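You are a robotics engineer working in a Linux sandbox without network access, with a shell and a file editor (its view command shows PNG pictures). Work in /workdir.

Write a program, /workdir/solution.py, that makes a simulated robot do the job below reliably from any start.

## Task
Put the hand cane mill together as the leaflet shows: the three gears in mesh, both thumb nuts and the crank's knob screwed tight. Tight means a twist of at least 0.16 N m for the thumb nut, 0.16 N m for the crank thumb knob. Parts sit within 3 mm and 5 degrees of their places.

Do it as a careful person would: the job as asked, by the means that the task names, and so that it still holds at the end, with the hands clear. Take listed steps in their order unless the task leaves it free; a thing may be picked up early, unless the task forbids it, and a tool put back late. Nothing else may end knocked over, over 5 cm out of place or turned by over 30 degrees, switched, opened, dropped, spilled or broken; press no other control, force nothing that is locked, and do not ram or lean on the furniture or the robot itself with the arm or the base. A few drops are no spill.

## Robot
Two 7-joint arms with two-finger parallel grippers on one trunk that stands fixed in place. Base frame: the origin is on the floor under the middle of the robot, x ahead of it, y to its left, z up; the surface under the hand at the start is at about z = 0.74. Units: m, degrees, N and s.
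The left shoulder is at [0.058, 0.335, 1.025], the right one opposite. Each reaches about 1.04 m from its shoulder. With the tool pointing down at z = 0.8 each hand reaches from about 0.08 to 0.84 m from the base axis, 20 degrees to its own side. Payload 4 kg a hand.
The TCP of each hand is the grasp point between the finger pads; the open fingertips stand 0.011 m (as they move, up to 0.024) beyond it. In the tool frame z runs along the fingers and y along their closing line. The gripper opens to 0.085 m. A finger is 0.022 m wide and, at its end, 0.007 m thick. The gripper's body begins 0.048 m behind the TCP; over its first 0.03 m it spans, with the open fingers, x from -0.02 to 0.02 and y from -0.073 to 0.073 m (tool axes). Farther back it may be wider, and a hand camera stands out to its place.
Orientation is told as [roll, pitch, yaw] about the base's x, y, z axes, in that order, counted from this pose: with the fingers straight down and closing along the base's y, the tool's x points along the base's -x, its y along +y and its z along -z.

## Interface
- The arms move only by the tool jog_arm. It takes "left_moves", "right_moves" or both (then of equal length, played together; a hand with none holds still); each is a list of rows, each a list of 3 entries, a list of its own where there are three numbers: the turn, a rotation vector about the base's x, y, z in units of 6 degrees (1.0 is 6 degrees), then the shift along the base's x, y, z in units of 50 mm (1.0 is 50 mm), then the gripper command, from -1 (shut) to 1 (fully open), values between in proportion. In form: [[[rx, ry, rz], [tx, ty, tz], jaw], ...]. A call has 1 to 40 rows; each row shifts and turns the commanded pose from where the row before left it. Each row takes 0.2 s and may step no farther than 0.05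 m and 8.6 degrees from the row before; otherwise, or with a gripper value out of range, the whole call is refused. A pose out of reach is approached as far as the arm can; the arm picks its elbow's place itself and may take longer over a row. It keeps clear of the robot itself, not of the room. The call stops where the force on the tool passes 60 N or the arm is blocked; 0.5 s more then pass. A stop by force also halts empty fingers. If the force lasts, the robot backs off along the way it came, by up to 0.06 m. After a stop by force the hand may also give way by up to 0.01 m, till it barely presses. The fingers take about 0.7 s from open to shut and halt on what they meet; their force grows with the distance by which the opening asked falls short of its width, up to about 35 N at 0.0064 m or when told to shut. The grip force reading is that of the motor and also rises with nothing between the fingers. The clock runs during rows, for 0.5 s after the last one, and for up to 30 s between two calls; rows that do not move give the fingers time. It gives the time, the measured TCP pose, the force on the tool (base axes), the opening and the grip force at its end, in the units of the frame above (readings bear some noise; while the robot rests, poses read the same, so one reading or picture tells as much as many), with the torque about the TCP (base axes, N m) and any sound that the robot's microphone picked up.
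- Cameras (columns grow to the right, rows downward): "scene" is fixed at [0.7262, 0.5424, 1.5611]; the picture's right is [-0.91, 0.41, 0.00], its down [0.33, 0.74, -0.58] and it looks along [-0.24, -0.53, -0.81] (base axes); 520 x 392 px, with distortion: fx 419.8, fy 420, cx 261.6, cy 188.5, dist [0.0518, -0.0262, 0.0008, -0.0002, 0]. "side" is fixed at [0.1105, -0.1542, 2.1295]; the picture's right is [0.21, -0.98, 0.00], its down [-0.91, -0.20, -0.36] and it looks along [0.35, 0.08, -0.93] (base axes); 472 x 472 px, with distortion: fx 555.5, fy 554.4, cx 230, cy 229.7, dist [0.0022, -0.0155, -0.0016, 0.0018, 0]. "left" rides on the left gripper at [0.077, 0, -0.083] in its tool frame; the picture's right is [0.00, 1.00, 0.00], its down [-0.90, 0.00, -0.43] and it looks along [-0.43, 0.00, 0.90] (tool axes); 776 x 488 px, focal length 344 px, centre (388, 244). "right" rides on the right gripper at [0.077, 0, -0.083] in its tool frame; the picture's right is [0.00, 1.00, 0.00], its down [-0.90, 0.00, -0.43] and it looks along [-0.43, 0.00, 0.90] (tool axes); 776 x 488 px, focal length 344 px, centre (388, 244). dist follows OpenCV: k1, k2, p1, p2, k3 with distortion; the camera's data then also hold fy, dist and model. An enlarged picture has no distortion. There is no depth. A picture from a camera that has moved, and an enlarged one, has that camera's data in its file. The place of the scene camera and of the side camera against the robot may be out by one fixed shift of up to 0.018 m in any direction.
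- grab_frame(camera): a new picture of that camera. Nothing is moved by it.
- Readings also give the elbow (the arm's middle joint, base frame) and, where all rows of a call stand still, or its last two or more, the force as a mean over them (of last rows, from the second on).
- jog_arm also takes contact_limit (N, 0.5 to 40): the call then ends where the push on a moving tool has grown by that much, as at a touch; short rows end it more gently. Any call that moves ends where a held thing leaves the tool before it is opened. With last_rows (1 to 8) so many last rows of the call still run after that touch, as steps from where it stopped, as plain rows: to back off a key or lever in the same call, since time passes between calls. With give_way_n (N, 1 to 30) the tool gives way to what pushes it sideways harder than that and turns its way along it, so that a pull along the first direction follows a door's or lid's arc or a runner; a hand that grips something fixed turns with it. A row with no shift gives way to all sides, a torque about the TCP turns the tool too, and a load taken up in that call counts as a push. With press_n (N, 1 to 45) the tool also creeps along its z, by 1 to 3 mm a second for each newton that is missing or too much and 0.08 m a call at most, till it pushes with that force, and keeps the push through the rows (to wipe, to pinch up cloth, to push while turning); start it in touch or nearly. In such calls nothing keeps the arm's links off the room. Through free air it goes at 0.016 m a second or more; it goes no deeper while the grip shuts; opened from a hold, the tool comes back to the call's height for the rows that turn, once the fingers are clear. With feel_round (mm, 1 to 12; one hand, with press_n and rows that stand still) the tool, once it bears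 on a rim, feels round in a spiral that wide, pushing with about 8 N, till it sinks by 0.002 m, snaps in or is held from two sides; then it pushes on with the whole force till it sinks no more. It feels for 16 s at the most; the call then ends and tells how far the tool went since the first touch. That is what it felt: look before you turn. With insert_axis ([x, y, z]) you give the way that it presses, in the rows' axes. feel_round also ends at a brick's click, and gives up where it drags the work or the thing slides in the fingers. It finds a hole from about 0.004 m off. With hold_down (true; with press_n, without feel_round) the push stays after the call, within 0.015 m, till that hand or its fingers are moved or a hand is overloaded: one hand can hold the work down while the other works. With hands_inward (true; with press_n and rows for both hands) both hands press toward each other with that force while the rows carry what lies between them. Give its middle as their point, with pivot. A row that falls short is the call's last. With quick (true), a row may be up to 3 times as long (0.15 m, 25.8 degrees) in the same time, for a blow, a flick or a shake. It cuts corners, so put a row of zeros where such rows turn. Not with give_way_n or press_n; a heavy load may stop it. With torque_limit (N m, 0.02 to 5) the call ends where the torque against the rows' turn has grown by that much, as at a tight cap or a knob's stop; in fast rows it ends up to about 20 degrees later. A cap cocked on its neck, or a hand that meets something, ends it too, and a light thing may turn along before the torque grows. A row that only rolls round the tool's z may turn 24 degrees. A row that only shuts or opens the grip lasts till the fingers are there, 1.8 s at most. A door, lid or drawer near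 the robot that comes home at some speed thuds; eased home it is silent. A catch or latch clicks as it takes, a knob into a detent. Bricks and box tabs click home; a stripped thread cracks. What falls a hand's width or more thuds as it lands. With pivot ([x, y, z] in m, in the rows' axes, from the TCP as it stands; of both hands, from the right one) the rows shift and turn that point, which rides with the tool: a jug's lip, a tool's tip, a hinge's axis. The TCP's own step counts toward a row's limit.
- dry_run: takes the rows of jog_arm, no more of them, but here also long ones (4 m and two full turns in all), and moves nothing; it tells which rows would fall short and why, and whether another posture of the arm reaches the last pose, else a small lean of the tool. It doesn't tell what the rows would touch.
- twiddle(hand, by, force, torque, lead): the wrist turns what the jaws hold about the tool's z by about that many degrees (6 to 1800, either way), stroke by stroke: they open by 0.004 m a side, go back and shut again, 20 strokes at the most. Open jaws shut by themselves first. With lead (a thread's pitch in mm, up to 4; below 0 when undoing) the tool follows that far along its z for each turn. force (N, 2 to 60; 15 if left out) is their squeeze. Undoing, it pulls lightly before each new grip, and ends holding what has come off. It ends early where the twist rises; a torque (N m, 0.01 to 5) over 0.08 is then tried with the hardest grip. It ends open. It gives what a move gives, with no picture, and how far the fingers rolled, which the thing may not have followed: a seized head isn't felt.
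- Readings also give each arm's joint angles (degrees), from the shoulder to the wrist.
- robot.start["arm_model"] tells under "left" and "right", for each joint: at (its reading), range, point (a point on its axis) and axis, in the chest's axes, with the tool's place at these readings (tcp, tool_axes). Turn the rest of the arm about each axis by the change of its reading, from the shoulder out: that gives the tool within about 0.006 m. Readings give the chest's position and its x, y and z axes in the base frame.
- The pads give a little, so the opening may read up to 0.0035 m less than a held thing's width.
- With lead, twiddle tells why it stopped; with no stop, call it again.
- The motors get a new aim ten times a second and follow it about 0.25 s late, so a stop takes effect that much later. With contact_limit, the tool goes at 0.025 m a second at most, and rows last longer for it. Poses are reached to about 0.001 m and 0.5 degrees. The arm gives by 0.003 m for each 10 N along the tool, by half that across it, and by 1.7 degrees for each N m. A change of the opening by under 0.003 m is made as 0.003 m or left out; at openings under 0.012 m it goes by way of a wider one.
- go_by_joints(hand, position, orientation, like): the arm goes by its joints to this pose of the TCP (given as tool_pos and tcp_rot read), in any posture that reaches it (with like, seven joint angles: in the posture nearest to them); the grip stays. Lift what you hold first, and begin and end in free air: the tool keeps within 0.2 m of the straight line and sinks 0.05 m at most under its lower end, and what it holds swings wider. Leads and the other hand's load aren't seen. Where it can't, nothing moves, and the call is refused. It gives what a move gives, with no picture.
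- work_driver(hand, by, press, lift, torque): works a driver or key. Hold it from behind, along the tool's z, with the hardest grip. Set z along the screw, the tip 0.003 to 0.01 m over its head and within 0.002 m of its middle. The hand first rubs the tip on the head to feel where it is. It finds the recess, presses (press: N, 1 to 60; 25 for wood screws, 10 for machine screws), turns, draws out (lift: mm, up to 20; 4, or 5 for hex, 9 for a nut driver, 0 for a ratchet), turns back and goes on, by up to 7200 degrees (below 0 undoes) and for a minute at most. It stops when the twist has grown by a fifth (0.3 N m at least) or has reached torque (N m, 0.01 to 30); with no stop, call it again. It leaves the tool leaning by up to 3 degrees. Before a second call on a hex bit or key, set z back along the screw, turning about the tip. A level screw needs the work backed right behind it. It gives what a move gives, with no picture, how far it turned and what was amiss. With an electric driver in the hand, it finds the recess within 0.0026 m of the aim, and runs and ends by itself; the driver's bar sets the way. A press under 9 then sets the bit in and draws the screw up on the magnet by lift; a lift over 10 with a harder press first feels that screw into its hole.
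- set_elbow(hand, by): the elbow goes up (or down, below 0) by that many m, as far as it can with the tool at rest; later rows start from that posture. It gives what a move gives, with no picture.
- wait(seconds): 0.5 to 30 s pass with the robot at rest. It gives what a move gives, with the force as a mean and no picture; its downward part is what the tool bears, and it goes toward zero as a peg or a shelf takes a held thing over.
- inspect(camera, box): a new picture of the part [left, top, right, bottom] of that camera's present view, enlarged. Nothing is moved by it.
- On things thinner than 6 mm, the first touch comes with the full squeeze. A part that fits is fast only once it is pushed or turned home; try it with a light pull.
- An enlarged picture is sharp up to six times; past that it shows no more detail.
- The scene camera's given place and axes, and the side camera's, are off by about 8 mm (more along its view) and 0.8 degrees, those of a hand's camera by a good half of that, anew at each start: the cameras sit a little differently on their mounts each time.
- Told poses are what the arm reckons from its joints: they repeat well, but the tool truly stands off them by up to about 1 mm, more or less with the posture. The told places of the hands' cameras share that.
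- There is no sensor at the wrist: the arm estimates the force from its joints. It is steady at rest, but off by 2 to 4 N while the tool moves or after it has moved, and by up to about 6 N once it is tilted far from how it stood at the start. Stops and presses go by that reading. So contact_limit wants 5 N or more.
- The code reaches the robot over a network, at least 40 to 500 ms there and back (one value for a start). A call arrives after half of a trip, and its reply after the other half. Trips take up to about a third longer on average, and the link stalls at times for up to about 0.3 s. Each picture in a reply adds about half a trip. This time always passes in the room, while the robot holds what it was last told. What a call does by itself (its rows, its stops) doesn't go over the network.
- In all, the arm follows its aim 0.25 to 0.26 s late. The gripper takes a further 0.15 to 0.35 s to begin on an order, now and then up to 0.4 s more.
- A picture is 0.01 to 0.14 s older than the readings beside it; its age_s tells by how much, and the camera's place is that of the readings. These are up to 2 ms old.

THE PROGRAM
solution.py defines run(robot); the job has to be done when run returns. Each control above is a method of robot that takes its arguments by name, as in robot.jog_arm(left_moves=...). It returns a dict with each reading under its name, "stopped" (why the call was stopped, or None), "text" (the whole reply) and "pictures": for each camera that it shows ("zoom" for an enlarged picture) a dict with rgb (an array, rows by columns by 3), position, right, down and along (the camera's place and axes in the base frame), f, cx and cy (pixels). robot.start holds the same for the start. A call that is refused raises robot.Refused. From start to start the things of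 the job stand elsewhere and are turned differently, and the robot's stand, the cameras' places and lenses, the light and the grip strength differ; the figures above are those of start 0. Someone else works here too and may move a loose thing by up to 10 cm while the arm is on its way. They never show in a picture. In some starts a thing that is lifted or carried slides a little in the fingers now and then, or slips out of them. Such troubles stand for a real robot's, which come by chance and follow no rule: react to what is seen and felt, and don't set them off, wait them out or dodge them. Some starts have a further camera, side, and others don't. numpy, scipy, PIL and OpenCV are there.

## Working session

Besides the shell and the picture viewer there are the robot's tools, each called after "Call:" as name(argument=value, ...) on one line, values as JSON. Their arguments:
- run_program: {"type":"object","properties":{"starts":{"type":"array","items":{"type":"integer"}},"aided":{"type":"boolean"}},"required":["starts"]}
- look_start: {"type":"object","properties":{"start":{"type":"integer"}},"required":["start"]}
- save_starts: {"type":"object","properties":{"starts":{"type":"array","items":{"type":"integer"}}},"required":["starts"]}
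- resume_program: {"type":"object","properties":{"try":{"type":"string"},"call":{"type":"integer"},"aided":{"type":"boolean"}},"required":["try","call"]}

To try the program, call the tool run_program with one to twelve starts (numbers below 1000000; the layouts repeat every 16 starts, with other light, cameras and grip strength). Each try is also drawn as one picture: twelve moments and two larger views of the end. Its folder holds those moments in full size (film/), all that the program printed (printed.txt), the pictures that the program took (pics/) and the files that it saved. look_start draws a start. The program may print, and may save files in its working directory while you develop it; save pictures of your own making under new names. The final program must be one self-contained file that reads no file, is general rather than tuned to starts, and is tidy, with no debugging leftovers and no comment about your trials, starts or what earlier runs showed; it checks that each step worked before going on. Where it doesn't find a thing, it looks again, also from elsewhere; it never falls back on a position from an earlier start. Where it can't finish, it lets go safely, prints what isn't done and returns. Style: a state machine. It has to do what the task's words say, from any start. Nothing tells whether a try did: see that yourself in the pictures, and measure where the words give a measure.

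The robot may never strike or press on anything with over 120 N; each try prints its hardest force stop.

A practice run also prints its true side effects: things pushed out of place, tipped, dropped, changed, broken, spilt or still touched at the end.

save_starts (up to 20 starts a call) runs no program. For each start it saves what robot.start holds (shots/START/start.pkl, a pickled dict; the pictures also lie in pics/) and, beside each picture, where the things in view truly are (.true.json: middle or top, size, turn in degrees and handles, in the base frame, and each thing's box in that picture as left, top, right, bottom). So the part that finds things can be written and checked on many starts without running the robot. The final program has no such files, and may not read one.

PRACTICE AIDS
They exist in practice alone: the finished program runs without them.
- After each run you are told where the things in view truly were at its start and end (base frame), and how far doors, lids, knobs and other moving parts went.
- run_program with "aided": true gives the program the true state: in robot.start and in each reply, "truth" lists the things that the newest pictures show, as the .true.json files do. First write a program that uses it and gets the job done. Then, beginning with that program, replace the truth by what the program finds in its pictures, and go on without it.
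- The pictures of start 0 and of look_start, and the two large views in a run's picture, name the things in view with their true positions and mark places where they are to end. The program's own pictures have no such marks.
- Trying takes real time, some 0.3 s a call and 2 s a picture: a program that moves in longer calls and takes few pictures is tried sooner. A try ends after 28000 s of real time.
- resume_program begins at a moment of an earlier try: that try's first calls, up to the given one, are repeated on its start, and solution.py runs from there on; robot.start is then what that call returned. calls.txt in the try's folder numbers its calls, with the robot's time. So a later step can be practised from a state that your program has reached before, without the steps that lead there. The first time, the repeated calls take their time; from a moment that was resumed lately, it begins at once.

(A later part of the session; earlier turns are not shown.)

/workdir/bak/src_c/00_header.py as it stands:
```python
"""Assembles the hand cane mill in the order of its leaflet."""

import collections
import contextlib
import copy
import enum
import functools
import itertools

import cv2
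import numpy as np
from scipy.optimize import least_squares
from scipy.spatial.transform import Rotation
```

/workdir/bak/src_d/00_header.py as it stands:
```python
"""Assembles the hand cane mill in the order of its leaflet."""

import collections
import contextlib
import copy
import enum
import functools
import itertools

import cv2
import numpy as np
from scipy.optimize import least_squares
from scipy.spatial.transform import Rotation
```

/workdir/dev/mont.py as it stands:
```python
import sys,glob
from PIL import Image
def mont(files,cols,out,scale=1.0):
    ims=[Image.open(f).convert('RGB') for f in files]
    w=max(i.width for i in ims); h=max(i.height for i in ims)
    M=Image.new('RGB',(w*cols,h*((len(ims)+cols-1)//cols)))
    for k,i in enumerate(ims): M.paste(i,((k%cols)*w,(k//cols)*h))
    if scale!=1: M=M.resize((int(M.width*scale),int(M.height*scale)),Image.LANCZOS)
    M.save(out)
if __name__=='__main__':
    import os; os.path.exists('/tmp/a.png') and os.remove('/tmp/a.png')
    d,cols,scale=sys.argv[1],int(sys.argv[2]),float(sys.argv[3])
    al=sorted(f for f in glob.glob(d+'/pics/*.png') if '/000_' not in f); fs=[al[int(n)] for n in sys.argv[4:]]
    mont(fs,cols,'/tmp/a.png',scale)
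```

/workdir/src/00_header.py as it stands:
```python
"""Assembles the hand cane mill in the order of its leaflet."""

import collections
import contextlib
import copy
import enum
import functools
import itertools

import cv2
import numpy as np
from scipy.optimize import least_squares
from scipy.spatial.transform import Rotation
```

```bash
cd /workdir && cat src/48_finding.py src/50_survey.py src/22_gripper.py; ps aux | grep -v '\[' | head
```

```text
# ---------------------------------------------------------------- finding the parts

LOOSE = stiffness((4, 4, 2), (5, 5, 10))
Finding = collections.namedtuple("Finding", "score evidence kind pose")


def resting(shape, R):
    """The shape turned by R, with its lowest point level with the origin and its middle above it."""
    return Pose((*(-R @ shape.middle)[:2], -(shape.skin @ R[2]).min()), R)


@functools.lru_cache(maxsize=None)
def attitudes(kind, tilt):
    """The part resting at this tilt in all headings."""
    shape, step = kind.shape, np.degrees(3.5 * MM / kind.shape.radius)
    if tilt % 180:
        headings = np.linspace(0, 360, int(360 * np.sin(np.radians(tilt)) ** 0.5 / step), endpoint=False)
        turns = [turn_z(a) @ turn((1, 0, 0), tilt) @ turn_z(b) for a in headings for b in kind.looks.spins]
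    else:
        spins = np.arange(0, kind.period, step) if kind.period > 90 else kind.looks.spins
        turns = [turn((1, 0, 0), tilt) @ turn_z(spin) for spin in spins]
    return [resting(shape, R) for R in turns]


def footings(scene, top, step, slack, near=None):
    """A grid of the places on a top that are within slack of lying open, all or those near = (spot, radius)."""
    x, y = np.meshgrid(np.arange(*top.x, step / MM), np.arange(*top.y, step / MM))
    spots = scene.base(np.column_stack([x.ravel(), y.ravel(), np.full(x.size, top.z)]) * MM)
    if near:
        spots = spots[np.linalg.norm((spots - near[0])[:, :2], axis=1) < near[1]]
    probes = [(0, 0, 3 * MM)] + [(*turn_z(a)[0, :2] * slack, 3 * MM) for a in range(0, 360, 90)]
    return spots[np.any([scene.depth(spots + probe, scene.fixed[:3]) < 0 for probe in probes], 0)]


def likely_poses(scene, kind, maps, tilts, step, near):
    """Poses in which the part's edges and colour roughly agree with the pictures, with their scores."""
    found = []
    for top in scene.tops():
        grid = footings(scene, top, step, 0.7 * kind.shape.radius, near)
        for tilt in tilts if len(grid) else ():
            poses = attitudes(kind, tilt)
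            rise = poses[0](kind.shape.middle)
            seeing = np.array([m.lookup(m.free, grid + rise) for m in maps])
            blobs = sum(m.lookup(m.blobs(kind.looks.tint), grid + rise) / 100 for m in maps)
            likely = np.flatnonzero(blobs > 0.45 * np.maximum(seeing.sum(0), 1))
            likely = likely[scene.depth(grid[likely] + rise, scene.things()) < 0]
            tiles = np.floor((grid[likely, :2] - (near[0][:2] - near[1] if near else 0)) / 0.06) @ (1, 1000)
            for tile in np.unique(tiles):
                members = likely[tiles == tile]
                centre = grid[members].mean(0)
                watching = [m for m, share in zip(maps, seeing[:, members].mean(1)) if share > 0.3]
                watching.sort(key=lambda m: np.linalg.norm(m.view.camera.p - centre))
                found += best_placings(watching[:5], kind.shape, [pose.shifted(centre) for pose in poses],
                                       grid[members] - centre, 2, 3 * step)
    return sorted(found, key=lambda entry: -entry[0])


def colour_share(kind, pose, views, others):
    P, matches = pose(kind.shape.flesh), [np.zeros(1)]
    for view in views:
        u, v = view.project(P[view.shows(P, others)]).round().astype(int).T
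        matches.append(kind.looks.tint.match(view.hsv[v, u]))
    return float(np.concatenate(matches).mean())


def at_rest(scene, kind, pose):
    """The pose made exact, if it is nearly one in which the part lies on a level top."""
    tilt = min(kind.looks.rests, key=lambda rest: abs(rest - pose.tilt))
    if abs(tilt - pose.tilt) > np.degrees(1.5 * MM / kind.shape.radius) + 1:
        return None
    axis = unit(pose.axis * [1, 1, 0]) * np.sin(np.radians(tilt)) + UP * np.cos(np.radians(tilt))
    pose = pose.turned(shortest_turn(pose.axis, axis), pose(kind.shape.middle))
    bottom = pose(kind.shape.skin)[:, 2].min() - scene.base.p[2]
    gap = min((top.z * MM - bottom for top in scene.tops()), key=abs)
    return pose.raised(gap) if abs(gap) < 3 * MM else None


def judge(scene, kind, pose, views, end_mm):
    """Fit a likely pose closely, and rate it by its edges, its colour and the room that it has."""
    others, middle = scene.occluders(), pose(kind.shape.middle)
    views = sorted((view for view in views if view.shows(pose(kind.shape.flesh)).mean() > 0.3),
                   key=lambda view: np.linalg.norm(view.camera.p - middle))[:5]
    edges = [view.tinted(kind.looks.edge_tint) for view in views]
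    fit = fit_pose(kind.shape, pose, edges, LOOSE, 2.0, others, end_mm=end_mm)
    rest = at_rest(scene, kind, fit.pose)
    if rest:
        fit = fit_pose(kind.shape, rest, edges, RESTING, 0.8, others, end_mm=end_mm)
    score = ((fit.support - (0 if rest else 0.03)) * min(1, 0.4 + colour_share(kind, fit.pose, views, others))
             * min(1, 0.4 + 0.3 * sum(view.shows(fit.pose(kind.shape.flesh), others).mean() for view in views))
             * min(1, fit.count / 60) * scene.has_room(kind, fit.pose))
    return Finding(score, (score - 0.2) * fit.count, kind, fit.pose)


def findings(scene, kind, maps, tilts, step, count, near=None, end_mm=0.5):
    """The likeliest few poses, several to a place, fitted closely."""
    chosen = []
    for _, pose in likely_poses(scene, kind, maps, tilts, step, near):
        middle = pose(kind.shape.middle)
        rivals = [other for other in chosen if np.linalg.norm(other(kind.shape.middle) - middle) < 20 * MM]
        if len(chosen) < count and len(rivals) < (count if near and near[1] < FAR else 3):
            chosen.append(pose)
    return [judge(scene, kind, pose, [m.view for m in maps], end_mm) for pose in chosen]


def find_leaflet(scene, views):
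    """The leaflet on its stand behind the board; where it doesn't show, all that room counts as taken."""
    maps = [EdgeMap(view, 0.33, 2.5 * MM) for view in views]
    found = []
    for corner, x, y in itertools.product(LEAFLET_CORNERS, (188, 252, 316), range(-128, 129, 64)):
        poses = [scene.base @ at_mm(x, y, TABLE_TOP.z, yaw) for yaw in range(-36, 37, 2)]
        found += best_placings(maps, corner, poses, grid_shifts(32 * MM, 4 * MM), 3, 12 * MM)
    fits = [fit_pose(LEAFLET, pose, views, stiffness((5, 5, 0.3), (0.1, 0.1, 2)), 5, end_mm=0.8)
            for _, pose in sorted(found, key=lambda entry: -entry[0])[:16]]
    fit = max(fits, key=lambda fit: fit.support)
    DEV.log('leaflet', fit.support, scene.base.local(fit.pose.p) * 1000, fit.pose.yaw)  #DEV
    return Thing(LEAFLET, fit.pose, 5) if fit.support > 0.45 else Thing(BACKGROUND, scene.base, 5)


def find_cloths(scene, views):
    """Boxes round the orange patches on the table that are too large for a part."""
    x, y = np.meshgrid(np.arange(*TABLE_TOP.x, 5), np.arange(TABLE_TOP.y[0] - 100, TABLE_TOP.y[1], 5))
    grid = np.column_stack([x.ravel(), y.ravel(), np.full(x.size, TABLE_TOP.z + 15)])
    P, votes, seeing = scene.base(grid * MM), np.zeros(len(grid)), np.zeros(len(grid))
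    for view in views:
        seen = view.shows(P)
        u, v = view.project(P[seen]).round().astype(int).T
        votes[seen] += ORANGE.match(view.hsv[v, u])
        seeing += seen
    mask = (votes > 0.5 * np.maximum(seeing, 1)).reshape(x.shape).astype(np.uint8)
    mask = cv2.morphologyEx(cv2.morphologyEx(mask, cv2.MORPH_CLOSE, np.ones((3, 3))), cv2.MORPH_OPEN, np.ones((7, 7)))
    count, labels = cv2.connectedComponents(mask)
    cloths = []
    for patch in (grid[labels.ravel() == label, :2] for label in range(1, count)):
        if len(patch) * 5 * 5 > 80 * 80:
            middle, (length, width), yaw = cv2.minAreaRect(patch.astype(np.float32))
            shape = box_shape((-length / 2, length / 2), (-width / 2, width / 2), (0, 50))
            cloths.append(Thing(shape, scene.base @ at_mm(*middle, TABLE_TOP.z, yaw), 1))
            DEV.log('cloth', np.array(middle), length, width, yaw)  #DEV
    return cloths


def sort_rollers(scene, views):
    """Call that one of the loose rollers long which the long shape suits best."""
    def gain(part):
        rest = scene.without(part)
        return np.diff([judge(rest, kind, part.pose, views, 0.5).evidence for kind in (SHORT_ROLLER, LONG_ROLLER)])[0]

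    for long in scene.loose(LONG_ROLLER):
        long.trade_kinds(max([long] + scene.loose(SHORT_ROLLER), key=gain))


def find_parts(scene, views, near=None):
    """Add those of the missing parts that show in the views."""
    def doubted(finding):
        middle = finding.pose(finding.kind.shape.middle)
        refuted = sum(np.linalg.norm(part.middle - middle) < 8 * MM for part in scene.vacated)
        return finding._replace(score=finding.score * 0.75 ** refuted)

    maps = [EdgeMap(view, view.camera.p[2] - TABLE_HEIGHT, 1.4 * MM) for view in views]
    for family, leaning in itertools.product(FAMILIES, (False, True)):
        found = []
        for kind in filter(scene.missing, family):
            tilts = kind.looks.leans if leaning else kind.looks.rests
            step = 4 * MM if kind.shape.radius > 50 * MM else 3 * MM
            found += findings(scene, kind, maps, tilts, step, 3 * scene.missing(kind) + 5, near)
        DEV.log('  search', family[0].name, leaning, sorted((round(f.score, 2) for f in found), reverse=True)[:12]) if found else 0  #DEV
        for score, _, kind, pose in sorted(map(doubted, found), key=lambda finding: -finding.score):
            if score > 0.27 and scene.missing(kind) and scene.has_room(kind, pose):
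                scene.parts.append(Part(kind, pose))
                DEV.log('found', kind.name, score, pose(kind.shape.middle) * 1000, 'tilt', pose.tilt)  #DEV
                scene.parts[-1].score = score  #DEV
    sort_rollers(scene, views)


def forget_absent(scene, views):
    """Forget the loose parts that the views should show but don't, and tell whether there were any."""
    absent = []
    for part in scene.loose(*KINDS):
        others = scene.occluders(part)
        clear = [view for view in views if view.shows(part.pose(part.shape.flesh), others).mean() > 0.8
                 and np.linalg.norm(view.camera.p - part.middle) < 0.45]
        if len(clear) > 1:
            edges = [view.tinted(part.kind.looks.edge_tint) for view in clear]
            fit = fit_pose(part.shape, part.pose, edges, stiffness(1.5, 2), 1.5, others, end_mm=0.5)
            if fit.support < 0.2 or colour_share(part.kind, fit.pose, clear, others) < 0.2:
                absent.append(part)
                DEV.log('absent', part.kind.name, part.middle * 1000, fit.support, colour_share(part.kind, fit.pose, clear, others))  #DEV
    for part in absent:
        scene.forget(part)
    return bool(absent)


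def with_square(finding, kind, views, others):
    """The finding as a part of this kind, turned to where its square shows and rated by that square."""
    pose, known = finding.pose, stiffness(0.3, (0.1, 0.1, 0.3 if kind is GEAR else 8), finding.pose.R)
    fits = [fit_pose(SQUARES[kind], pose.spun(spin), views, known, 0.8, others)
            for spin in range(0, 90, 30 if kind is GEAR else 10)]
    best = max(fits, key=lambda fit: fit.support)
    DEV.log('   squares', kind.name, np.array([f.support for f in fits]))  #DEV
    return Finding(finding.score, best.support, kind, pose.spun(Pose(R=pose.R.T @ best.pose.R).yaw))


def identify(scene, part, views):
    """What lies where the part is thought to be, and exactly how, by close views of that place."""
    scene, family = scene.without(part), next(family for family in FAMILIES if part.kind in family)
    maps = [EdgeMap(view, np.linalg.norm(view.camera.p - part.middle), 0.8 * MM) for view in views]
    near, found = (part.middle, (18 if part.kind in ROLLERS else 9) * MM), []
    for kind in family:
        for tilts in kind.looks.rests, kind.looks.leans:
            found += findings(scene, kind, maps, tilts, 1.8 * MM, 4, near, 0.2)
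        found.append(judge(scene, kind, part.pose, views, 0.2))
    best = max(found, key=lambda finding: finding.score)
    best = max((finding for finding in found if finding.score >= 0.9 * best.score), key=lambda finding: finding.evidence)
    DEV.log('   identify', ' | '.join('%s %.2f %.0f t%.0f' % (f.kind.name[0], f.score, f.evidence, f.pose.tilt) for f in sorted(found, key=lambda f: -f.score)[:7]))  #DEV
    if best.kind in SQUARES:
        best = max((with_square(best, kind, views, scene.occluders()) for kind in family),
                   key=lambda finding: finding.evidence + 0.04 * (finding.kind is part.kind))
    if best.kind is SLEEVE and dot(best.pose.axis, UP - 0.5 * unit(best.pose.p * [1, 1, 0])) < 0:
        best = best._replace(pose=best.pose @ Pose(2 * SLEEVE.shape.middle, turn((1, 0, 0), 180)))
    return best
# ---------------------------------------------------------------- getting to know the room

TABLE_HEIGHT = 0.74
BASE_HEIGHT = 30 * MM
TALLEST_PART = 150 * MM


def parking_pose(arm):
    return Pose((0.48, 0.50 * arm.side, 1.03), turn_z(180 + 20 * arm.side) @ DOWN)


def park(scene, arm):
    if arm.pose.gap(parking_pose(arm))[0] > 0.03:
        travel(scene, arm, parking_pose(arm))
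        DEV.log('parked', arm.name, arm.read('joint angles'))  #DEV
        arm.unfold()


def go_to_best(scene, arm, tools, costs):
    """Take the cheapest of these tool poses that is free and can be reached."""
    costs = costs + arm.strain(tools) + 0.04 * angle_between(tools.R[..., 0], arm.pose.R[:, 0])
    things, failures = scene.things(arm.load) + [arm.other.body], 0
    for k in np.argsort(costs)[:min(np.isfinite(costs).sum(), 300)]:
        P = swept(arm.width, [tools[k]])
        if failures < 3 and all(thing.distance(P) > 22 * MM for thing in things):
            try:
                return travel(scene, arm, tools[k])
            except NoWay:
                failures += 1
    raise NoWay(f"the {arm.name} camera finds no place to look from")


def look_down(scene, arm, spot, height=0.33):
    """A whole picture from about straight above a spot."""
    tools = viewpoints(arm, spot, (height, height + 0.05), (0, 15, 30))
    cameras = tools @ arm.eye
    go_to_best(scene, arm, tools, 2 * angle_between(cameras.axis, -UP) + 100 * (cameras.p[:, 2] - spot[2]))
    return arm.look()


def look_around(scene, arm, target, distances, leans, count, ignoring=None):
    """Come to one viewpoint after another, well apart and with the target in plain sight."""
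    tools = viewpoints(arm, target, distances, leans)
    eyes = (tools @ arm.eye).p
    costs = 100 * np.linalg.norm(eyes - target, axis=1)
    for shape, pose in scene.occluders(ignoring):
        for offset in 12 * MM * np.array([(1, 0, 1), (-1, 0, 1), (0, 1, 1), (0, -1, 1)]):
            costs = costs + 15 * shape.hides(pose.local(eyes), pose.local(target + offset))
    for _ in range(count):
        go_to_best(scene, arm, tools, costs)
        yield
        costs = costs + 2 * np.maximum(40 - angle_between(eyes - target, arm.pose(arm.eye.p) - target), 0)


def wary(scene):
    """The scene while parts are unaccounted for: nothing may come as low as the tallest of them."""
    scene = copy.copy(scene)
    scene.clutter = scene.clutter + [Thing(TABLE, scene.base.raised(TALLEST_PART), 5)]
    return scene


def unexplored(base):
    scene = Scene(base)
    scene.clutter = [Thing(BACKGROUND, base, 5)]
    return wary(scene)


def find_base(arms):
    """Look over the table until the base shows."""
    left, right = arms
    scene = unexplored(Pose((0.75, 0, TABLE_HEIGHT + BASE_HEIGHT)))
    for arm, x, y in ((right, 0.62, -0.17), (right, 0.70, -0.40), (left, 0.62, 0.20), (right, 0.40, -0.17)):
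        park(scene, arm.other)
        view = look_down(scene, arm, np.array([x, y, TABLE_HEIGHT]), 0.42)
        poses = [Pose((x, y, scene.base.p[2]), turn_z(yaw)) for yaw in range(-180, 180, 3)]
        placings = best_placings([EdgeMap(view, 0.4, 2.5 * MM)], BASE, poses, grid_shifts(0.24, 0.005), 3, 0.03)
        fit = max((sight_base(view, pose) for _, pose in placings), key=lambda fit: fit.support)
        DEV.log('base', fit.support, fit.pose.p * 1000, fit.pose.yaw)  #DEV
        if fit.support > 0.4:
            return Pose((*fit.pose.p[:2], scene.base.p[2]), turn_z(fit.pose.yaw))
    raise Trouble("the mill's base is nowhere to be seen")


def calibrate(scene, arm):
    """Learn how the hand's camera truly sits, and return the base as this arm has it."""
    arm.set_jaws(55)
    view = arm.look(arm.pose((0.011, 0, -0.004)), 0.034)
    pads = sight_pads(view, arm.pose, float(arm.read("gripper_width")) / MM)
    anchor = (view, pads.pose, arm.pose) if pads.support > 0.5 else None
    DEV.log('pads', arm.name, pads.support, arm.pose.local(pads.pose.p) * 1000)  #DEV
    arm.set_jaws(FULL_OPENING)
    target = scene.base.raised(0.02).p
    tools = viewpoints(arm, target, (0.28, 0.33), (0, 15, 30, 45), aside=-6)
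    costs, sightings = 150 * np.linalg.norm(tools.p - target, axis=1), []
    for _ in range(6):
        go_to_best(scene, arm, tools, costs)
        view = arm.look(target, 0.115)
        fit = sight_base(view, scene.base)
        costs = costs + 1.5 * np.maximum(35 - angle_between(tools.axis, arm.pose.axis), 0)
        costs = costs + 0.3 * np.maximum(50 - angle_between(tools.R[..., 1], arm.pose.R[:, 1]), 0)
        if fit.support > 0.45:
            sightings.append((view, fit.pose))
        DEV.log('calib view', fit.support, fit.pose.p * 1000, fit.pose.yaw, fit.pose.tilt); DEV.show('calib', view, [(BASE, fit.pose)])  #DEV
        if len(sightings) >= (3 if anchor else 5):
            base, discord = solve_mount(arm.mount, sightings, scene.base, anchor)
            DEV.log('calib', arm.name, 'mount', arm.mount.error.p * 1000, rotvec(arm.mount.error.R), 'base', base.p * 1000, base.yaw, 'discord', discord)  #DEV
            if discord < 3:
                return base
            arm.mount.error, sightings = Pose(), []
    raise Trouble(f"the {arm.name} camera can't be calibrated")


def survey(scene, arm, offset=0.0):
    """Pictures from above of this arm's side of the table."""
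    views = []
    for k, y in enumerate((0, -0.22, -0.44) if arm.side < 0 else (0.22, 0.44)):
        for x in (-0.24, -0.04, 0.16)[::1 if k % 2 else -1]:
            views.append(look_down(scene, arm, scene.base((x - offset, y + offset, -BASE_HEIGHT))))
    return views
# ---------------------------------------------------------------- the gripper (sizes in mm)

DOWN = np.diag([-1.0, 1.0, -1.0])
FULL_OPENING = 85


def tip_reach(width):
    """How far the fingertips stand beyond the TCP at this opening."""
    return np.sqrt(57.15 ** 2 - (width / 2 - 5.5) ** 2) - 32.6


@functools.lru_cache(maxsize=None)
def fingers_shape(width):
    s, tip, half = Shape(), tip_reach(width), width / 2
    for side in (-1, 1):
        def across(inner, outer):
            return side * inner, side * outer
        s.solids += [Block((-11, 11), across(half, half + 7.5), (tip - 37.5, tip)),
                     Block((-9, 9), across(half + 7.5, half + 13.5), (tip - 37.5, tip - 6)),
                     Block((-18, 18), across(half + 4, half + 32), (tip - 52, tip - 34)),
                     Block((-20, 20), across(half, half / 2 + 51), (tip - 70, tip - 52))]
    return s


@functools.lru_cache(maxsize=None)
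def gripper_shape(width):
    s = Shape()
    body = [Block((-22, 22), (-73, 73), (-112, -50)), Rod(47, -355, -72),
            Block((30, 97), (-24, 24), (-140, -76)), Block((-57, -28), (-19, 19), (-120, -78)),
            Block((35, 82), (-47, 47), (-162, -136))]
    fingers = fingers_shape(width).solids
    s.solids = fingers + body
    s.skin = np.vstack([solid.skin((4 if k % 4 < 2 else 7) * MM) for k, solid in enumerate(fingers)]
                       + [solid.skin(14 * MM) for solid in body])
    return s


def turning_hand_shape():
    """The room that a hand sweeps while it turns the knob, from the knob's seat."""
    s = Shape()
    s.solids = [Rod(37, 6, 45), Rod(57, 40, 65), Rod(76, 58, 200), Rod(100, 104, 200)]
    return s


TURNING_HAND = turning_hand_shape()


def pad_faces_shape(width):
    """The light sides of the two pads, which the hand's own camera sees."""
    s, tip = Shape(1.0), tip_reach(width)
    for side in (-1, 1):
        inner, outer = side * (width / 2 + 1.2), side * (width / 2 + 6.6)
        s.spacing = 1.0
        for y in (inner, outer):
            s.line((11, y, tip - 36.5), (11, y, tip - 8))
        s.spacing = 0.2
        s.line((11, inner + side * 0.7, tip - 37.5), (11, outer - side * 0.7, tip - 37.5))
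        s.solids.append(Block((-11, 10), (inner, outer), (tip - 37, tip - 1)))
    return s


USER       PID %CPU %MEM    VSZ   RSS TTY      STAT START   TIME COMMAND
root         1  0.4  0.3  66252 13868 ?        S<Ll 00:38   2:23 /process_api --firecracker-init --addr 0.0.0.0:2024 --max-ws-buffer-size 32768 --block-local-connections --log-vsock-port 5002 --control-vsock-port 5001 --listen-vsock-port 2024 --tcp-readiness-only --auth-required
agent      433  0.0  0.0   6016  3508 ?        Ss   00:38   0:00 bash /dev/fd/3
agent    28015  0.0  0.0   5756  2592 ?        S    06:30   0:00 bash /dev/fd/3
agent    30970  0.0  0.0   7696  3284 ?        S    10:07   0:00 sleep 20
agent    31005  0.0  0.0   6016  3248 ?        S    10:07   0:00 bash /dev/fd/3
agent    31006  0.0  0.0   5756  2760 ?        S    10:07   0:00 bash /dev/fd/3
agent    31009  0.0  0.1   7112  4200 ?        R    10:07   0:00 ps aux
```

```bash
cd /workdir && ps -o pid,ppid,pgid,cmd -p 28015,30970 ; tail -2 /tmp/mem.txt; grep -l 28015 /tmp/bash_jobs.*/*/pid 2>/dev/null; cat dev/lg.sh; dev/lg.sh 020_start88 850 930 'zzzz' 220 | head -90
```

```text
  PID  PPID  PGID CMD
28015     1 28008 bash /dev/fd/3
30970 28015 28008 sleep 20
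10:07:14 375 3608
10:07:34 362 3622
#!/bin/bash
# lg.sh RUN FROM TO [exclude-regex] [width]
awk -v a=${2:-0} -v b=${3:-99999} '$1+0>=a && $1+0<=b' /workdir/runs/$1/log.txt | grep -Ev "${4:-zzzz}" | cut -c1-${5:-230} | sed -E 's/^([0-9]+) [0-9]+s/\1/'
850 shut False 29.90 [36.80] [-0.37 -0.17 0.12] [1.00 1.40 1.40]
852    held same 0.46 232 [-0.76 -0.15 0.61] [0.11 1.10 -0.09] moved 0.49 237 [-0.64 -0.17 2.23] [-0.93 -3.73 -1.35]
852 == CARRY crank thumb knob cpu 174
852 placing inf 0
852 == PASS crank thumb knob cpu 174
852 == SET_DOWN crank thumb knob cpu 174
857 == CHOOSE  cpu 174
857 plan crank thumb knob left cost 74.12 width 30 40 lean 0.11 at [418.27 -179.65 748.57] tilt 179.89
857 == EXAMINE crank thumb knob cpu 177
859 parked right [-19.40 20.70 4.10 83.90 -1.50 75.60 3.90]
868    identify c 0.68 178 t0 | c 0.58 191 t180 | c 0.58 187 t180 | c 0.57 186 t180 | c 0.57 186 t180 | c 0.57 185 t180 | c 0.26 24 t43
868 examined crank thumb knob 0.68 [0.02 0.24 -4.42] tilt 0.39
868 plan crank thumb knob right cost 7.94 width 30 40 lean 0.39 at [418.28 -179.40 744.15] tilt 0.39
868 == TAKE crank thumb knob cpu 178
870 parked left [-15.40 20.60 9.60 84.20 -3.40 75.40 5.50]
874 refit 0.45 [0.63 0.20 0.02] [0.03 -0.00 5.53]
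877 shut False 29.70 [37.40] [0.64 -0.32 -0.37] [0.60 1.70 1.20]
879    held same 0.55 165 [-0.42 0.01 1.82] [0.00 1.48 0.09] moved 0.55 165 [0.37 -0.04 0.70] [-0.31 1.18 -10.13]
879 == CARRY crank thumb knob cpu 178
879 placing 6.84 0.00
879 == STEADY crank thumb knob cpu 178
885 steady False 30.80 [0.00 -0.94 -0.34] [-0.00 0.34 -0.94] [-2.90 -0.30 1.10]
885 == CARRY crank thumb knob cpu 178
885 placing 6.84 0.00
888    held same 0.56 167 [-0.37 -0.02 0.16] [-0.12 -0.05 -0.07] moved 0.57 164 [1.92 -0.36 -3.05] [0.78 -0.64 9.21]
888 == AIM crank thumb knob cpu 179
889 mill 0.42 [0.44 -0.11 0.46]
891    held same 0.50 166 [0.15 -0.02 -0.08] [-0.20 0.20 -0.06] moved 0.52 165 [2.59 -0.33 -3.44] [0.61 -0.26 11.03]
891 == INSERT crank thumb knob cpu 179
893 down False left 1.43 xy [-0.06 0.28] force [2.00 0.40 0.50]
893 == SCREW crank thumb knob cpu 179
894    text twiddle fingers rolled: 540.0 | strokes: 4 | stopped: the grip shut on nothing
895    text twiddle fingers rolled: 900.0 | strokes: 6
896    text twiddle fingers rolled: 710.0 | strokes: 5
897    text twiddle fingers rolled: 730.0 | strokes: 5
898    text twiddle fingers rolled: 0.0 | strokes: 0 | stopped: the jaws are shut, and hold nothing
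899    text twiddle fingers rolled: 0.0 | strokes: 0 | stopped: the jaws are shut, and hold nothing
899 TROUBLE the crank thumb knob won't get tight
899 == RECOVER crank thumb knob cpu 181
905 == CHECK crank thumb knob cpu 181
906 sitting 0.41 181 [-0.72 0.02 -1.46] yaw -20.03 higher 0.34 [-1.22 -0.50 1.30]
906 TROUBLE the crank thumb knob is not home
906 == RECOVER crank thumb knob cpu 181
908 == CHOOSE  cpu 181
908 plan crank thumb knob right cost 0.98 width 30 40 lean 1.32 at [644.82 -179.49 891.86] tilt 1.32
908 == EXAMINE crank thumb knob cpu 181
910 parked left [-17.50 20.60 6.80 83.90 -2.40 75.70 4.50]
920    identify c 0.00 -73 t1
920 examined crank thumb knob 0.00 [1.61 0.57 -2.55] tilt 0.69
920 TROUBLE the crank thumb knob is not where it was
920 == RECOVER crank thumb knob cpu 182
922 == SEEK crank thumb knob cpu 182
```

```bash
cd /workdir && ls runs/020_start88 | grep -E '^o0(8[6-9]|9[0-2])'; cat dev/ov.py | head -30; cat dev/off.py
```

```text
o0868_exam0.jpg
o0868_exam1.jpg
o0874_take.jpg
o0879_hold.jpg
o0888_hold.jpg
o0889_mill.jpg
o0891_hold.jpg
o0906_check.jpg
o0920_exam0.jpg
o0920_exam1.jpg
import sys,glob,os
from mont import mont
# usage: ov.py run cols scale pattern...
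run,cols,scale=sys.argv[1],int(sys.argv[2]),float(sys.argv[3]); fs=[]
for p in sys.argv[4:]:
    r=run
    if ':' in p: r,p=p.split(':')
    fs+=sorted(glob.glob(f'/workdir/runs/{r}/o*{p}*.jpg'))
os.path.exists('/tmp/a.png') and os.remove('/tmp/a.png')
print(len(fs)); mont(fs,cols,'/tmp/a.png',scale)
import sys,glob,os,types,zlib,base64,json
import numpy as np
np.set_printoptions(precision=3,suppress=True,linewidth=160)
src=''
for f in sorted(glob.glob('/workdir/src/*.py')):
    src+=open(f).read()
    if f.endswith('00_header.py'): src+=open('/workdir/dev/devlib.py').read()
open('/tmp/off_src.py','w').write(src)
exec(compile(src,'/tmp/off_src.py','exec'))
DEV.f=sys.stdout; DEV.show=lambda *a,**k:None
from PIL import Image
def state(run,call):
    job,st=DEV.load(base64.b85encode(zlib.compress(open(f'/workdir/runs/{run}/s{call:04d}.pkl','rb').read())),None); return job
def overlay(view,items,scale=1,crop=False,others=()):
    im=cv2.resize(view.rgb,None,fx=scale,fy=scale,interpolation=cv2.INTER_CUBIC).copy(); U=[]
    for s,pose in items:
        P,T=view.visible_edges(s,pose,others)
        uv=(view.project(pose(P))+0.5)*scale-0.5; U.append(uv)
        for u in uv: cv2.circle(im,(int(round(u[0]*8)),int(round(u[1]*8))),5,(255,0,255),-1,cv2.LINE_AA,3)
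    if crop and sum(map(len,U)):
        U=np.vstack(U); a=np.maximum(U.min(0)-25,0).astype(int); b=(U.max(0)+25).astype(int); im=im[a[1]:b[1],a[0]:b[0]]
    return im
def sheet(ims,cols,out='/tmp/a.png',width=None):
    rows=[]
    for i in range(0,len(ims),cols):
        r=ims[i:i+cols]; h=max(x.shape[0] for x in r)
        rows.append(np.hstack([np.pad(x,((0,h-x.shape[0]),(0,2),(0,0))) for x in r]))
    w=max(r.shape[1] for r in rows)
    M=np.vstack([np.pad(r,((0,2),(0,w-r.shape[1]),(0,0))) for r in rows])
    if width and M.shape[1]>width: M=cv2.resize(M,None,fx=width/M.shape[1],fy=width/M.shape[1],interpolation=cv2.INTER_AREA)
    Image.fromarray(M).save(out)
```

```bash
cd /workdir && kill 28015; dev/lg.sh 020_start88 825 852 'zzzz' 220; cd dev; python3 ov.py 020_start88 4 0.5 0868 0874 0879 0888 0891 0906 0920
```

```text
825 parked left [-33.50 22.00 -16.70 83.10 6.20 76.00 -3.40]
834   search crank thumb knob False [np.float64(0.69), np.float64(0.68), np.float64(0.28), np.float64(0.0), np.float64(0.0), np.float64(0.0), np.float64(0.0), np.float64(0.0)]
834 found crank thumb knob 0.69 [600.92 -326.24 756.30] tilt 179.98
834 == CHOOSE  cpu 170
834 plan crank thumb knob right cost 317.28 width 30 40 lean 14.99 at [600.92 -326.24 756.30] tilt 179.98
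834 == EXAMINE crank thumb knob cpu 171
843    identify c 0.53 163 t180 | c 0.53 162 t180 | c 0.52 157 t180 | c 0.52 156 t180 | c 0.45 91 t0 | c 0.32 46 t17 | c 0.30 36 t29
843 examined crank thumb knob 0.53 [-0.12 -0.08 0.66] tilt 179.91
843 plan crank thumb knob right cost 313.94 width 30 40 lean 0.09 at [600.81 -326.32 756.95] tilt 179.91
843 == TAKE crank thumb knob cpu 173
847 refit 0.53 [0.18 0.28 0.12] [0.17 0.09 -0.12]
850 shut False 29.90 [36.80] [-0.37 -0.17 0.12] [1.00 1.40 1.40]
852    held same 0.46 232 [-0.76 -0.15 0.61] [0.11 1.10 -0.09] moved 0.49 237 [-0.64 -0.17 2.23] [-0.93 -3.73 -1.35]
852 == CARRY crank thumb knob cpu 174
852 placing inf 0
852 == PASS crank thumb knob cpu 174
852 == SET_DOWN crank thumb knob cpu 174
9
```

View /tmp/a.png

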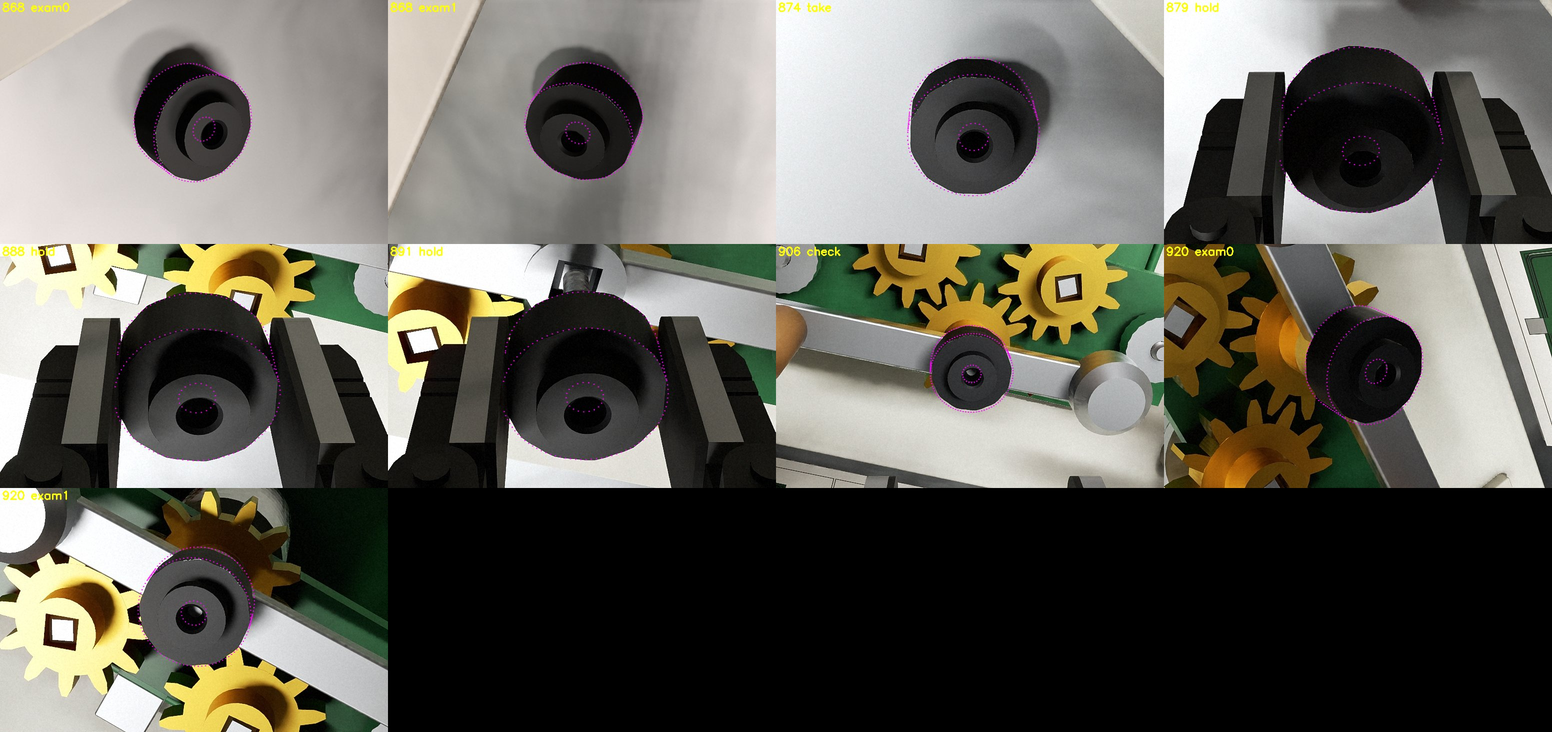

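```bash
cd /workdir && cat dev/sv.py; cat dev/devlib.py | head -90; ls runs/020_start88/*.pkl | grep -v '/s0' | tail -5
```

```text
from off import *
import pickle
def load_survey(run):
    S=pickle.load(open(f'/workdir/runs/{run}' if run.endswith('.pkl') else sorted(glob.glob(f'/workdir/runs/{run}/survey*.pkl'))[0],'rb')); V=[]
    for png,p,R,f,c,ep,eR,tp,tR in S['views']:
        m=Mount(); m.error=Pose(ep,eR); rgb=cv2.imdecode(png,1)
        v=View(dict(rgb=rgb,right=R[:,0],down=R[:,1],along=R[:,2],position=p,f=f,cx=c[0]+.5,cy=c[1]+.5),m,[(fingers_shape(85),Pose(tp,tR))]); V.append(v)
    return V,Pose(*S['base']),S['truth']
EYE=Pose((0.077,0,-0.083),nearest_rotation(np.column_stack([[0,1,0],[-.9,0,-.43],[-.43,0,.9]])))
def load_old(n,close=False):
    C=pickle.load(open('/workdir/dev/cal005.pkl','rb'))[n]; M={}; V=[]
    for h in C[0]: M[h]=Mount(); M[h].error=Pose(*C[0][h])
    F=sorted(f for f in glob.glob(f'/workdir/runs/005_start{n}/pics/*.png') if not os.path.basename(f).startswith('000'))
    for k,f in enumerate(F):
        if not (k>=22 if close else k<9 or 13<=k<19): continue
        d=json.load(open(f[:-4]+'.json')); d['rgb']=np.array(Image.open(f).convert('RGB'))
        v=View(d,M['right' if k<13 else 'left']); v.blockers=[(fingers_shape(0),v.told@EYE.inverse())]; V.append(v)
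    return V,Pose(*C[1]),pickle.load(open(f'/workdir/runs/005_start{n}/truth.pkl','rb'))
def load(name): return load_old(int(name)) if name.isdigit() else load_survey(name)
SETS=['1','2','3','6','7','9','11','12','13','14','010_start0','011_start4','011_start8','011_start15']
KN={k.name:k for k in KINDS}
if __name__=='__main__':
    V,b,T=load(sys.argv[1]); sheet([v.rgb for v in V],4,width=1900)
# ---- development aids
import pickle, time, io, base64, zlib
class Dev:
    def __init__(s): s.f=None; s.n=0; s.t=0; s.calls=0; s.t0=time.process_time(); s.truth={}; s.stop=99; s.verbose=False; s.states=True
    def log(s,*a):
        if s.f is None: s.f=open('log.txt','w')
        def f(x):
            if isinstance(x,(float,np.floating)): return '%.2f'%x
            if isinstance(x,np.ndarray): return '['+' '.join('%.2f'%v for v in x.ravel())+']'
            return str(x)
        s.f.write('%d %.0fs '%(s.calls,s.t)+' '.join(map(f,a))+'\n'); s.f.flush()
    def called(s,control,arguments,reply):
        s.calls+=1; s.t=reply.get('t',s.t)
        for t in reply.get('truth',[]): s.truth[t['name'],tuple(t['centre'])]=t
        special=control=='twiddle' or any(k in arguments for k in('press_n','torque_limit','give_way_n'))
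        if special or s.verbose and control=='jog_arm':
            s.log('   text',control,' | '.join(l for l in reply['text'].split('\n') if not l.startswith(('left_','right_','chest','t:','truth')))[:330])
        elif reply.get('stopped') and 'changed by as much' not in str(reply['stopped']): s.log('   stopped',control,str(reply['stopped'])[:200])
        for k in reply:
            if ('sound' in k or 'heard' in k) and reply[k]: s.log('   SOUND',k,reply[k])
        if control=='dry_run' and any('fall short' in k for k in reply): s.log('   dry',reply['text'][:300].replace('\n',' | '))
    def show(s,tag,view,items,others=()):
        im=view.rgb.copy()
        for shape,pose in items:
            for u in view.project(pose(view.visible_edges(shape,pose,others)[0])):
                cv2.circle(im,(int(round(u[0]*8)),int(round(u[1]*8))),5,(255,0,255),-1,cv2.LINE_AA,3)
        cv2.putText(im,'%d %s'%(s.calls,tag),(4,22),0,.75,(255,255,0),2)
        cv2.imwrite('o%04d_%s.jpg'%(s.calls,tag.replace(' ','_')),im[...,::-1],[1,85])
    def joints(s,arm):
        sp,ln,sw,b,r=arm.posture(arm.pose); s.log('   joints',arm.name,arm.read('joint angles'),'model spare',sp*1000,'swivel',sw,'bend',b,'roll',r*arm.side)
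    def names(s):
        N={k:v for k,v in globals().items() if isinstance(v,(type,Shape,Kind,Placing)) and getattr(v,'__module__',__name__)==__name__}
        for k,st in enumerate(STEPS): N['step%d'%k]=st
        for k in KINDS: N['shape '+k.name]=k.shape; N['looks '+k.name]=k.looks
        return N
    def save(s,job,state):
        N={id(v):k for k,v in s.names().items()}
        class P(pickle.Pickler):
            def persistent_id(p,o):
                if o is job.link.robot: return 'robot'
                if isinstance(o,Planner): return None
                if isinstance(o,np.ndarray) and o.dtype==np.uint8 and o.size>1e5: return 'none'
                if isinstance(o,np.ndarray) and o.dtype==np.float32 and o.size>1e5: return 'none'
                return N.get(id(o))
        pl=getattr(job,'planner',None); keep=pl and pl.checked
        if pl: pl.checked={}
        with open('s%04d.pkl'%s.calls,'wb') as f: P(f).dump((job,state.name,s.calls))
        if pl: pl.checked=keep
    def load(s,blob,robot):
        Grip.__new__.__defaults__=(None,)
        N=s.names(); N['robot']=robot; N['none']=None
        class U(pickle.Unpickler):
            def persistent_load(u,k): return N[k]
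        job,state,s.calls=U(io.BytesIO(zlib.decompress(base64.b85decode(blob)))).load()
        fresh=Job.__new__(Job); s.patch(job)
        return job,State[state]
    def patch(s,job): job.__dict__.setdefault("clearing",False)
    def enter(s,job,state):
        s.log('==',state.name,job.step.kind.name if job.step and state.name!='CHOOSE' else '','cpu %.0f'%(time.process_time()-s.t0))
        if job.scene and s.states: s.save(job,state)
        if state.name=='CHOOSE' and job.scene and len(job.scene.seated())>=s.stop: raise SystemExit
    def survey(s,views,base,tag='survey'):
        pickle.dump(dict(views=[(cv2.imencode('.png',v.rgb)[1],v.told.p,v.told.R,v.f,v.centre,v.mount.error.p,v.mount.error.R,v.blockers[0][1].p,v.blockers[0][1].R) for v in views],base=(base.p,base.R),truth=list(s.truth.values())),open('%s%04d.pkl'%(tag,s.calls),'wb'))
DEV=Dev()


runs/020_start88/survey0834.pkl
runs/020_start88/survey0933.pkl
runs/020_start88/survey0956.pkl
runs/020_start88/survey1005.pkl
runs/020_start88/survey1103.pkl
```

```bash
cd /workdir && cat src/20_shapes.py | sed -n 1,199p; grep -n "class Shape" -A75 src/10_geometry.py
```

```text
# ---------------------------------------------------------------- the mill's parts (sizes in mm)

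HOLES = ((-18, -31), (-18, 31), (18, 0))
STUDS = ((0, -82), (0, 82))
SLOT = at_mm(31, 50, 0, -40.9)
COUNTERWEIGHT = (0, 57.4)
THREAD_PITCH = 1.25
BUSH_HEIGHT = 19.5


def base_shape():
    s = Shape(1.5)
    s.solids += [Block((-68, 68), (-104, 104), (-22, 0)), Block((-90, -68), (-12, 12), (-22, 0)),
                 Block((-19.6, 19.6), (-6.45, 6.45), (0, 10), SLOT)]
    s.spacing = 3
    s.rectangle((-68.2, 68.2), (-104.1, 104.1), 0.4)
    s.spacing = 1.2
    for at in HOLES:
        s.ring(10.3, 0, at)
    for at in STUDS:
        s.rod(4, 0, 97, at, rings=())
        s.ring(3, 98, at)
    s.rectangle((-19.6, 19.6), (-6.45, 6.45), 10, SLOT)
    s.rectangle((-16.35, 16.35), (-3.28, 3.28), 10, SLOT)
    return s


def guide_shape():
    s = Shape(1.0)
    s.block((-16, 16), (-3, 3), (0, 62))
    s.spacing = 0.2
    for x, z in itertools.product((-16, 16), (0, 62)):
        s.line((x, -2.5, z), (x, 2.5, z))
    s.spacing = 1.0
    s.voids.append(Block((-10.5, 10.5), (-3.1, 3.1), (21.3, 46.3)))
    for y in (-3, 3):
        for x in (-10.5, 10.5):
            s.line((x, y, 25), (x, y, 42.5))
        for z in (21.3, 46.3):
            s.line((-6.5, y, z), (6.5, y, z))
    return s


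def bush_shape():
    s = Shape(1.0)
    s.rod(14, 11.5, BUSH_HEIGHT)
    s.rod(10, 1, 11.5, rings=(0,))
    s.solids.append(Rod(9, 0, 1))
    s.bore(7.37, 0, 18.5)
    s.bore(8.36, 18.5, BUSH_HEIGHT, rings=(1,))
    return s


def roller_shape(square_top, tip_top=None):
    s = Shape(1.2)
    s.rod(7, 2, 16, rings=(0,))
    s.ring(5.6, 0)
    s.solids += [Rod(5.6, 0, 2), Rod(20.8, 16, 76), Rod(22, 18.9, 19.1), Rod(22, 72.9, 73.1)]
    for z in (16, 76):
        s.ring(21, z)
    s.spacing = 3
    for z in range(19, 76, 6):
        s.ring(22, z, sparse=1.5)
    s.wall(21.5, 16, 76)
    s.spacing = 1.2
    s.rod(7, 76, 90)
    s.block((-4.9, 4.9), (-4.9, 4.9), (90, square_top - 2))
    s.solids.append(Block((-3.4, 3.4), (-3.4, 3.4), (square_top - 2, square_top)))
    s.rectangle((-3.4, 3.4), (-3.4, 3.4), square_top)
    if tip_top:
        s.rod(2.9, square_top, tip_top, rings=())
    return s


def square_shape(top, tip_top=None):
    """The square end of a roller's shaft."""
    s = Shape(0.6)
    s.block((-4.9, 4.9), (-4.9, 4.9), (90, top - 2))
    s.rectangle((-3.4, 3.4), (-3.4, 3.4), top)
    if tip_top:
        s.rod(2.9, top, tip_top, rings=())
    return s


def sleeve_shape():
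    s = Shape(1.0)
    s.rod(9, 0, 70)
    s.bore(4.55, 0, 70)
    return s


def bridge_shape():
    s = Shape(2.0)
    s.block((-29, 29), (-98, 98), (0, 10))
    s.spacing = 1.2
    for at in HOLES:
        s.bore(7.7, 0, 10, at)
    for at in STUDS:
        s.bore(4.7, 0, 10, at)
    return s


def thumb_shape(radius, collar_radius, collar_top, top, bore):
    s = Shape(1.0)
    s.rod(radius, collar_top, top)
    s.rod(collar_radius, 0, collar_top, rings=(0,))
    s.bore(bore, 0, top)
    return s


def gear_shape():
    s = Shape(1.0)
    s.rod(11, 10, 22)
    s.solids.append(Rod(19, 0, 10))
    s.voids.append(Block((-5.3, 5.3), (-5.3, 5.3), (-0.05, 22.05)))
    profile = np.array([(18.8, -2.7), (23.7, -2.27), (27, -0.93), (27, 0.93), (23.7, 2.27), (18.8, 2.7)])
    for yaw in range(0, 180, 30):
        s.solids.append(Block((-26.5, 26.5), (-1.6, 1.6), (0, 10), at_mm(yaw=yaw)))
    for z in (0, 10):
        tooth = np.column_stack([profile, np.full(len(profile), z)])
        s.loop(np.vstack([tooth @ turn_z(yaw).T for yaw in range(0, 360, 30)]))
    for z in (0, 22):
        s.rectangle((-5.3, 5.3), (-5.3, 5.3), z)
    return s


def gear_bore_shape():
    s = Shape(0.6)
    s.solids.append(Rod(11, 0, 22))
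    for z in (0, 22):
        s.rectangle((-5.3, 5.3), (-5.3, 5.3), z)
    return s


def crank_shape():
    s = Shape(1.2)
    s.rod(12, 0, 12)
    s.rectangle((-5.27, 5.27), (-5.27, 5.27), 12)
    s.voids.append(Block((-5.27, 5.27), (-5.27, 5.27), (-0.05, 12.05)))
    s.solids.append(Block((-8, 8), (-81, 57), (4, 10.7)))
    for x, z in itertools.product((-8, 8), (4, 10.7)):
        s.line((x, -81, z), (x, -10, z))
        s.line((x, 10, z), (x, 43, z))
    s.rod(9, 14, 53, (0, -72.3), rings=())
    s.solids.append(Rod(7, 10, 56, (0, -72.3)))
    s.ring(7, 56, (0, -72.3))
    s.rod(15.5, 6, 21.3, COUNTERWEIGHT)
    s.solids.append(Rod(11, 21.3, 26.4, COUNTERWEIGHT))
    s.ring(11, 26.4, COUNTERWEIGHT)
    return s


def board_shape():
    s = Shape(5.0)
    s.block((-170.3, 149.2), (-399.5, 399.5), (-30, -22))
    return s


def fixtures_shape():
    """What the work board carries beside the base: stands, pegs, a holder and rails."""
    s = Shape(1.5)
    for y in (180, 265, 350):
        s.rod(16, -22, -5.5, (90, y))
        s.bore(7.6, -22, -5.5, (90, y), rings=(1,))
    for y in (290, 350):
        s.rod(4, -22, -8, (-10, y))
    s.block((-18, -2), (180, 220), (-22, -8))
    for y in (-205, -325):
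        s.block((55, 125), (y - 4, y + 4), (-22, -14))
    return s


def box_shape(x, y, z):
    s = Shape()
    s.solids.append(Block(x, y, z))
    return s


def leaflet_shape(*sides):
    """The leaflet on its stand, with the edges of its lower corners on the given sides."""
    s = Shape(3.0)
    lean = Pose((0, 0, 4 * MM), turn((0, 1, 0), -60))
    for side in sides:
        corner, *ends = lean(np.array([(0, 210, 0), (0, 90, 0), (130, 210, 0)]) * [1, side, 1] * MM) / MM
        for end in ends:
            s.line(corner, end)
    s.solids += [Block((0, 297), (-210, 210), (-4, 0), lean), Block((60, 200), (-209, 209), (0, 100))]
    return s


BASE = base_shape()
BOARD = board_shape()
FIXTURES = fixtures_shape()
TABLE = box_shape((-500, 600), (-1000, 1000), (-80, -30))
LEAFLET, LEAFLET_CORNERS = leaflet_shape(-1, 1), (leaflet_shape(-1), leaflet_shape(1))
BACKGROUND = Shape()
BACKGROUND.solids.append(Block((0, 330), (-240, 240), (-200, 0), at_mm(162, 0, -26) @ Pose(R=turn((0, 1, 0), -60))))


165:class Shape:
166-    """A rigid thing: solids that hide and collide, and the edges that a camera sees of it."""
167-
168-    def __init__(self, spacing=1.5):
169-        self.spacing = spacing
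170-        self.solids, self.voids, self.walls = [], [], []
171-        self.points, self.tangents = np.zeros((0, 3)), np.zeros((0, 3))
172-
173-    def count(self, length):
174-        return max(2, int(round(length / self.spacing)))
175-
176-    def add_edge(self, points, tangents):
177-        self.points = np.vstack([self.points, points * MM])
178-        self.tangents = np.vstack([self.tangents, np.broadcast_to(tangents, points.shape)])
179-
180-    def line(self, a, b):
181-        a, b = np.array(a, float), np.array(b, float)
182-        n = self.count(np.linalg.norm(b - a))
183-        self.add_edge(a + np.outer((np.arange(n) + 0.5) / n, b - a), unit(b - a))
184-
185-    def loop(self, corners):
186-        for a, b in zip(corners, np.roll(corners, -1, axis=0)):
187-            self.line(a, b)
188-
189-    def ring(self, radius, z, at=(0, 0), sparse=1):
190-        n = max(12, self.count(2 * np.pi * radius / sparse))
191-        a = np.linspace(0, 2 * np.pi, n, endpoint=False)
192-        c, s = np.cos(a), np.sin(a)
193-        self.add_edge(np.column_stack([at[0] + radius * c, at[1] + radius * s, np.full(n, z)]),
194-                      np.column_stack([-s, c, np.zeros(n)]))
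195-
196-    def wall(self, radius, z0, z1, at=(0, 0)):
197-        """A round wall, which shows as two lines that depend on the viewpoint."""
198-        n = self.count(z1 - z0)
199-        heights = z0 + (z1 - z0) * (np.arange(n) + 0.5) / n
200-        self.walls.append((np.array(at) * MM, radius * MM, heights * MM))
201-
202-    def rod(self, radius, z0, z1, at=(0, 0), rings=(0, 1)):
203-        self.solids.append(Rod(radius, z0, z1, at))
204-        self.wall(radius, z0, z1, at)
205-        for end in rings:
206-            self.ring(radius, (z0, z1)[end], at)
207-
208-    def bore(self, radius, z0, z1, at=(0, 0), rings=(0, 1)):
209-        self.voids.append(Rod(radius, z0 - 0.05, z1 + 0.05, at))
210-        for end in rings:
211-            self.ring(radius, (z0, z1)[end], at)
212-
213-    def rectangle(self, x, y, z, frame=None):
214-        corners = np.array([[x[0], y[0], z], [x[1], y[0], z], [x[1], y[1], z], [x[0], y[1], z]])
215-        corners = (frame or Pose())(corners * MM) / MM
216-        self.loop(corners)
217-        return corners
218-
219-    def block(self, x, y, z, frame=None):
220-        self.solids.append(Block(x, y, z, frame))
221-        for a, b in zip(self.rectangle(x, y, z[0], frame), self.rectangle(x, y, z[1], frame)):
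222-            self.line(a, b)
223-
224-    def edges(self, eye):
225-        """Edge points and their directions as seen from eye, hidden ones included."""
226-        points, tangents = [self.points], [self.tangents]
227-        for at, radius, heights in self.walls:
228-            d = eye[:2] - at
229-            if np.hypot(*d) < 1.2 * radius:
230-                continue
231-            for side in (-1, 1):
232-                a = np.arctan2(d[1], d[0]) + side * np.arccos(radius / np.hypot(*d))
233-                xy = at + radius * np.array([np.cos(a), np.sin(a)])
234-                points.append(np.column_stack([np.tile(xy, (len(heights), 1)), heights]))
235-                tangents.append(np.tile(UP, (len(heights), 1)))
236-        return np.vstack(points), np.vstack(tangents)
237-
238-    def hides(self, P, eye, graze=0.5 * MM):
239-        """Which of the points P this shape hides from eye."""
240-        rays, reach = unit(eye - P), np.linalg.norm(eye - P, axis=1)
```

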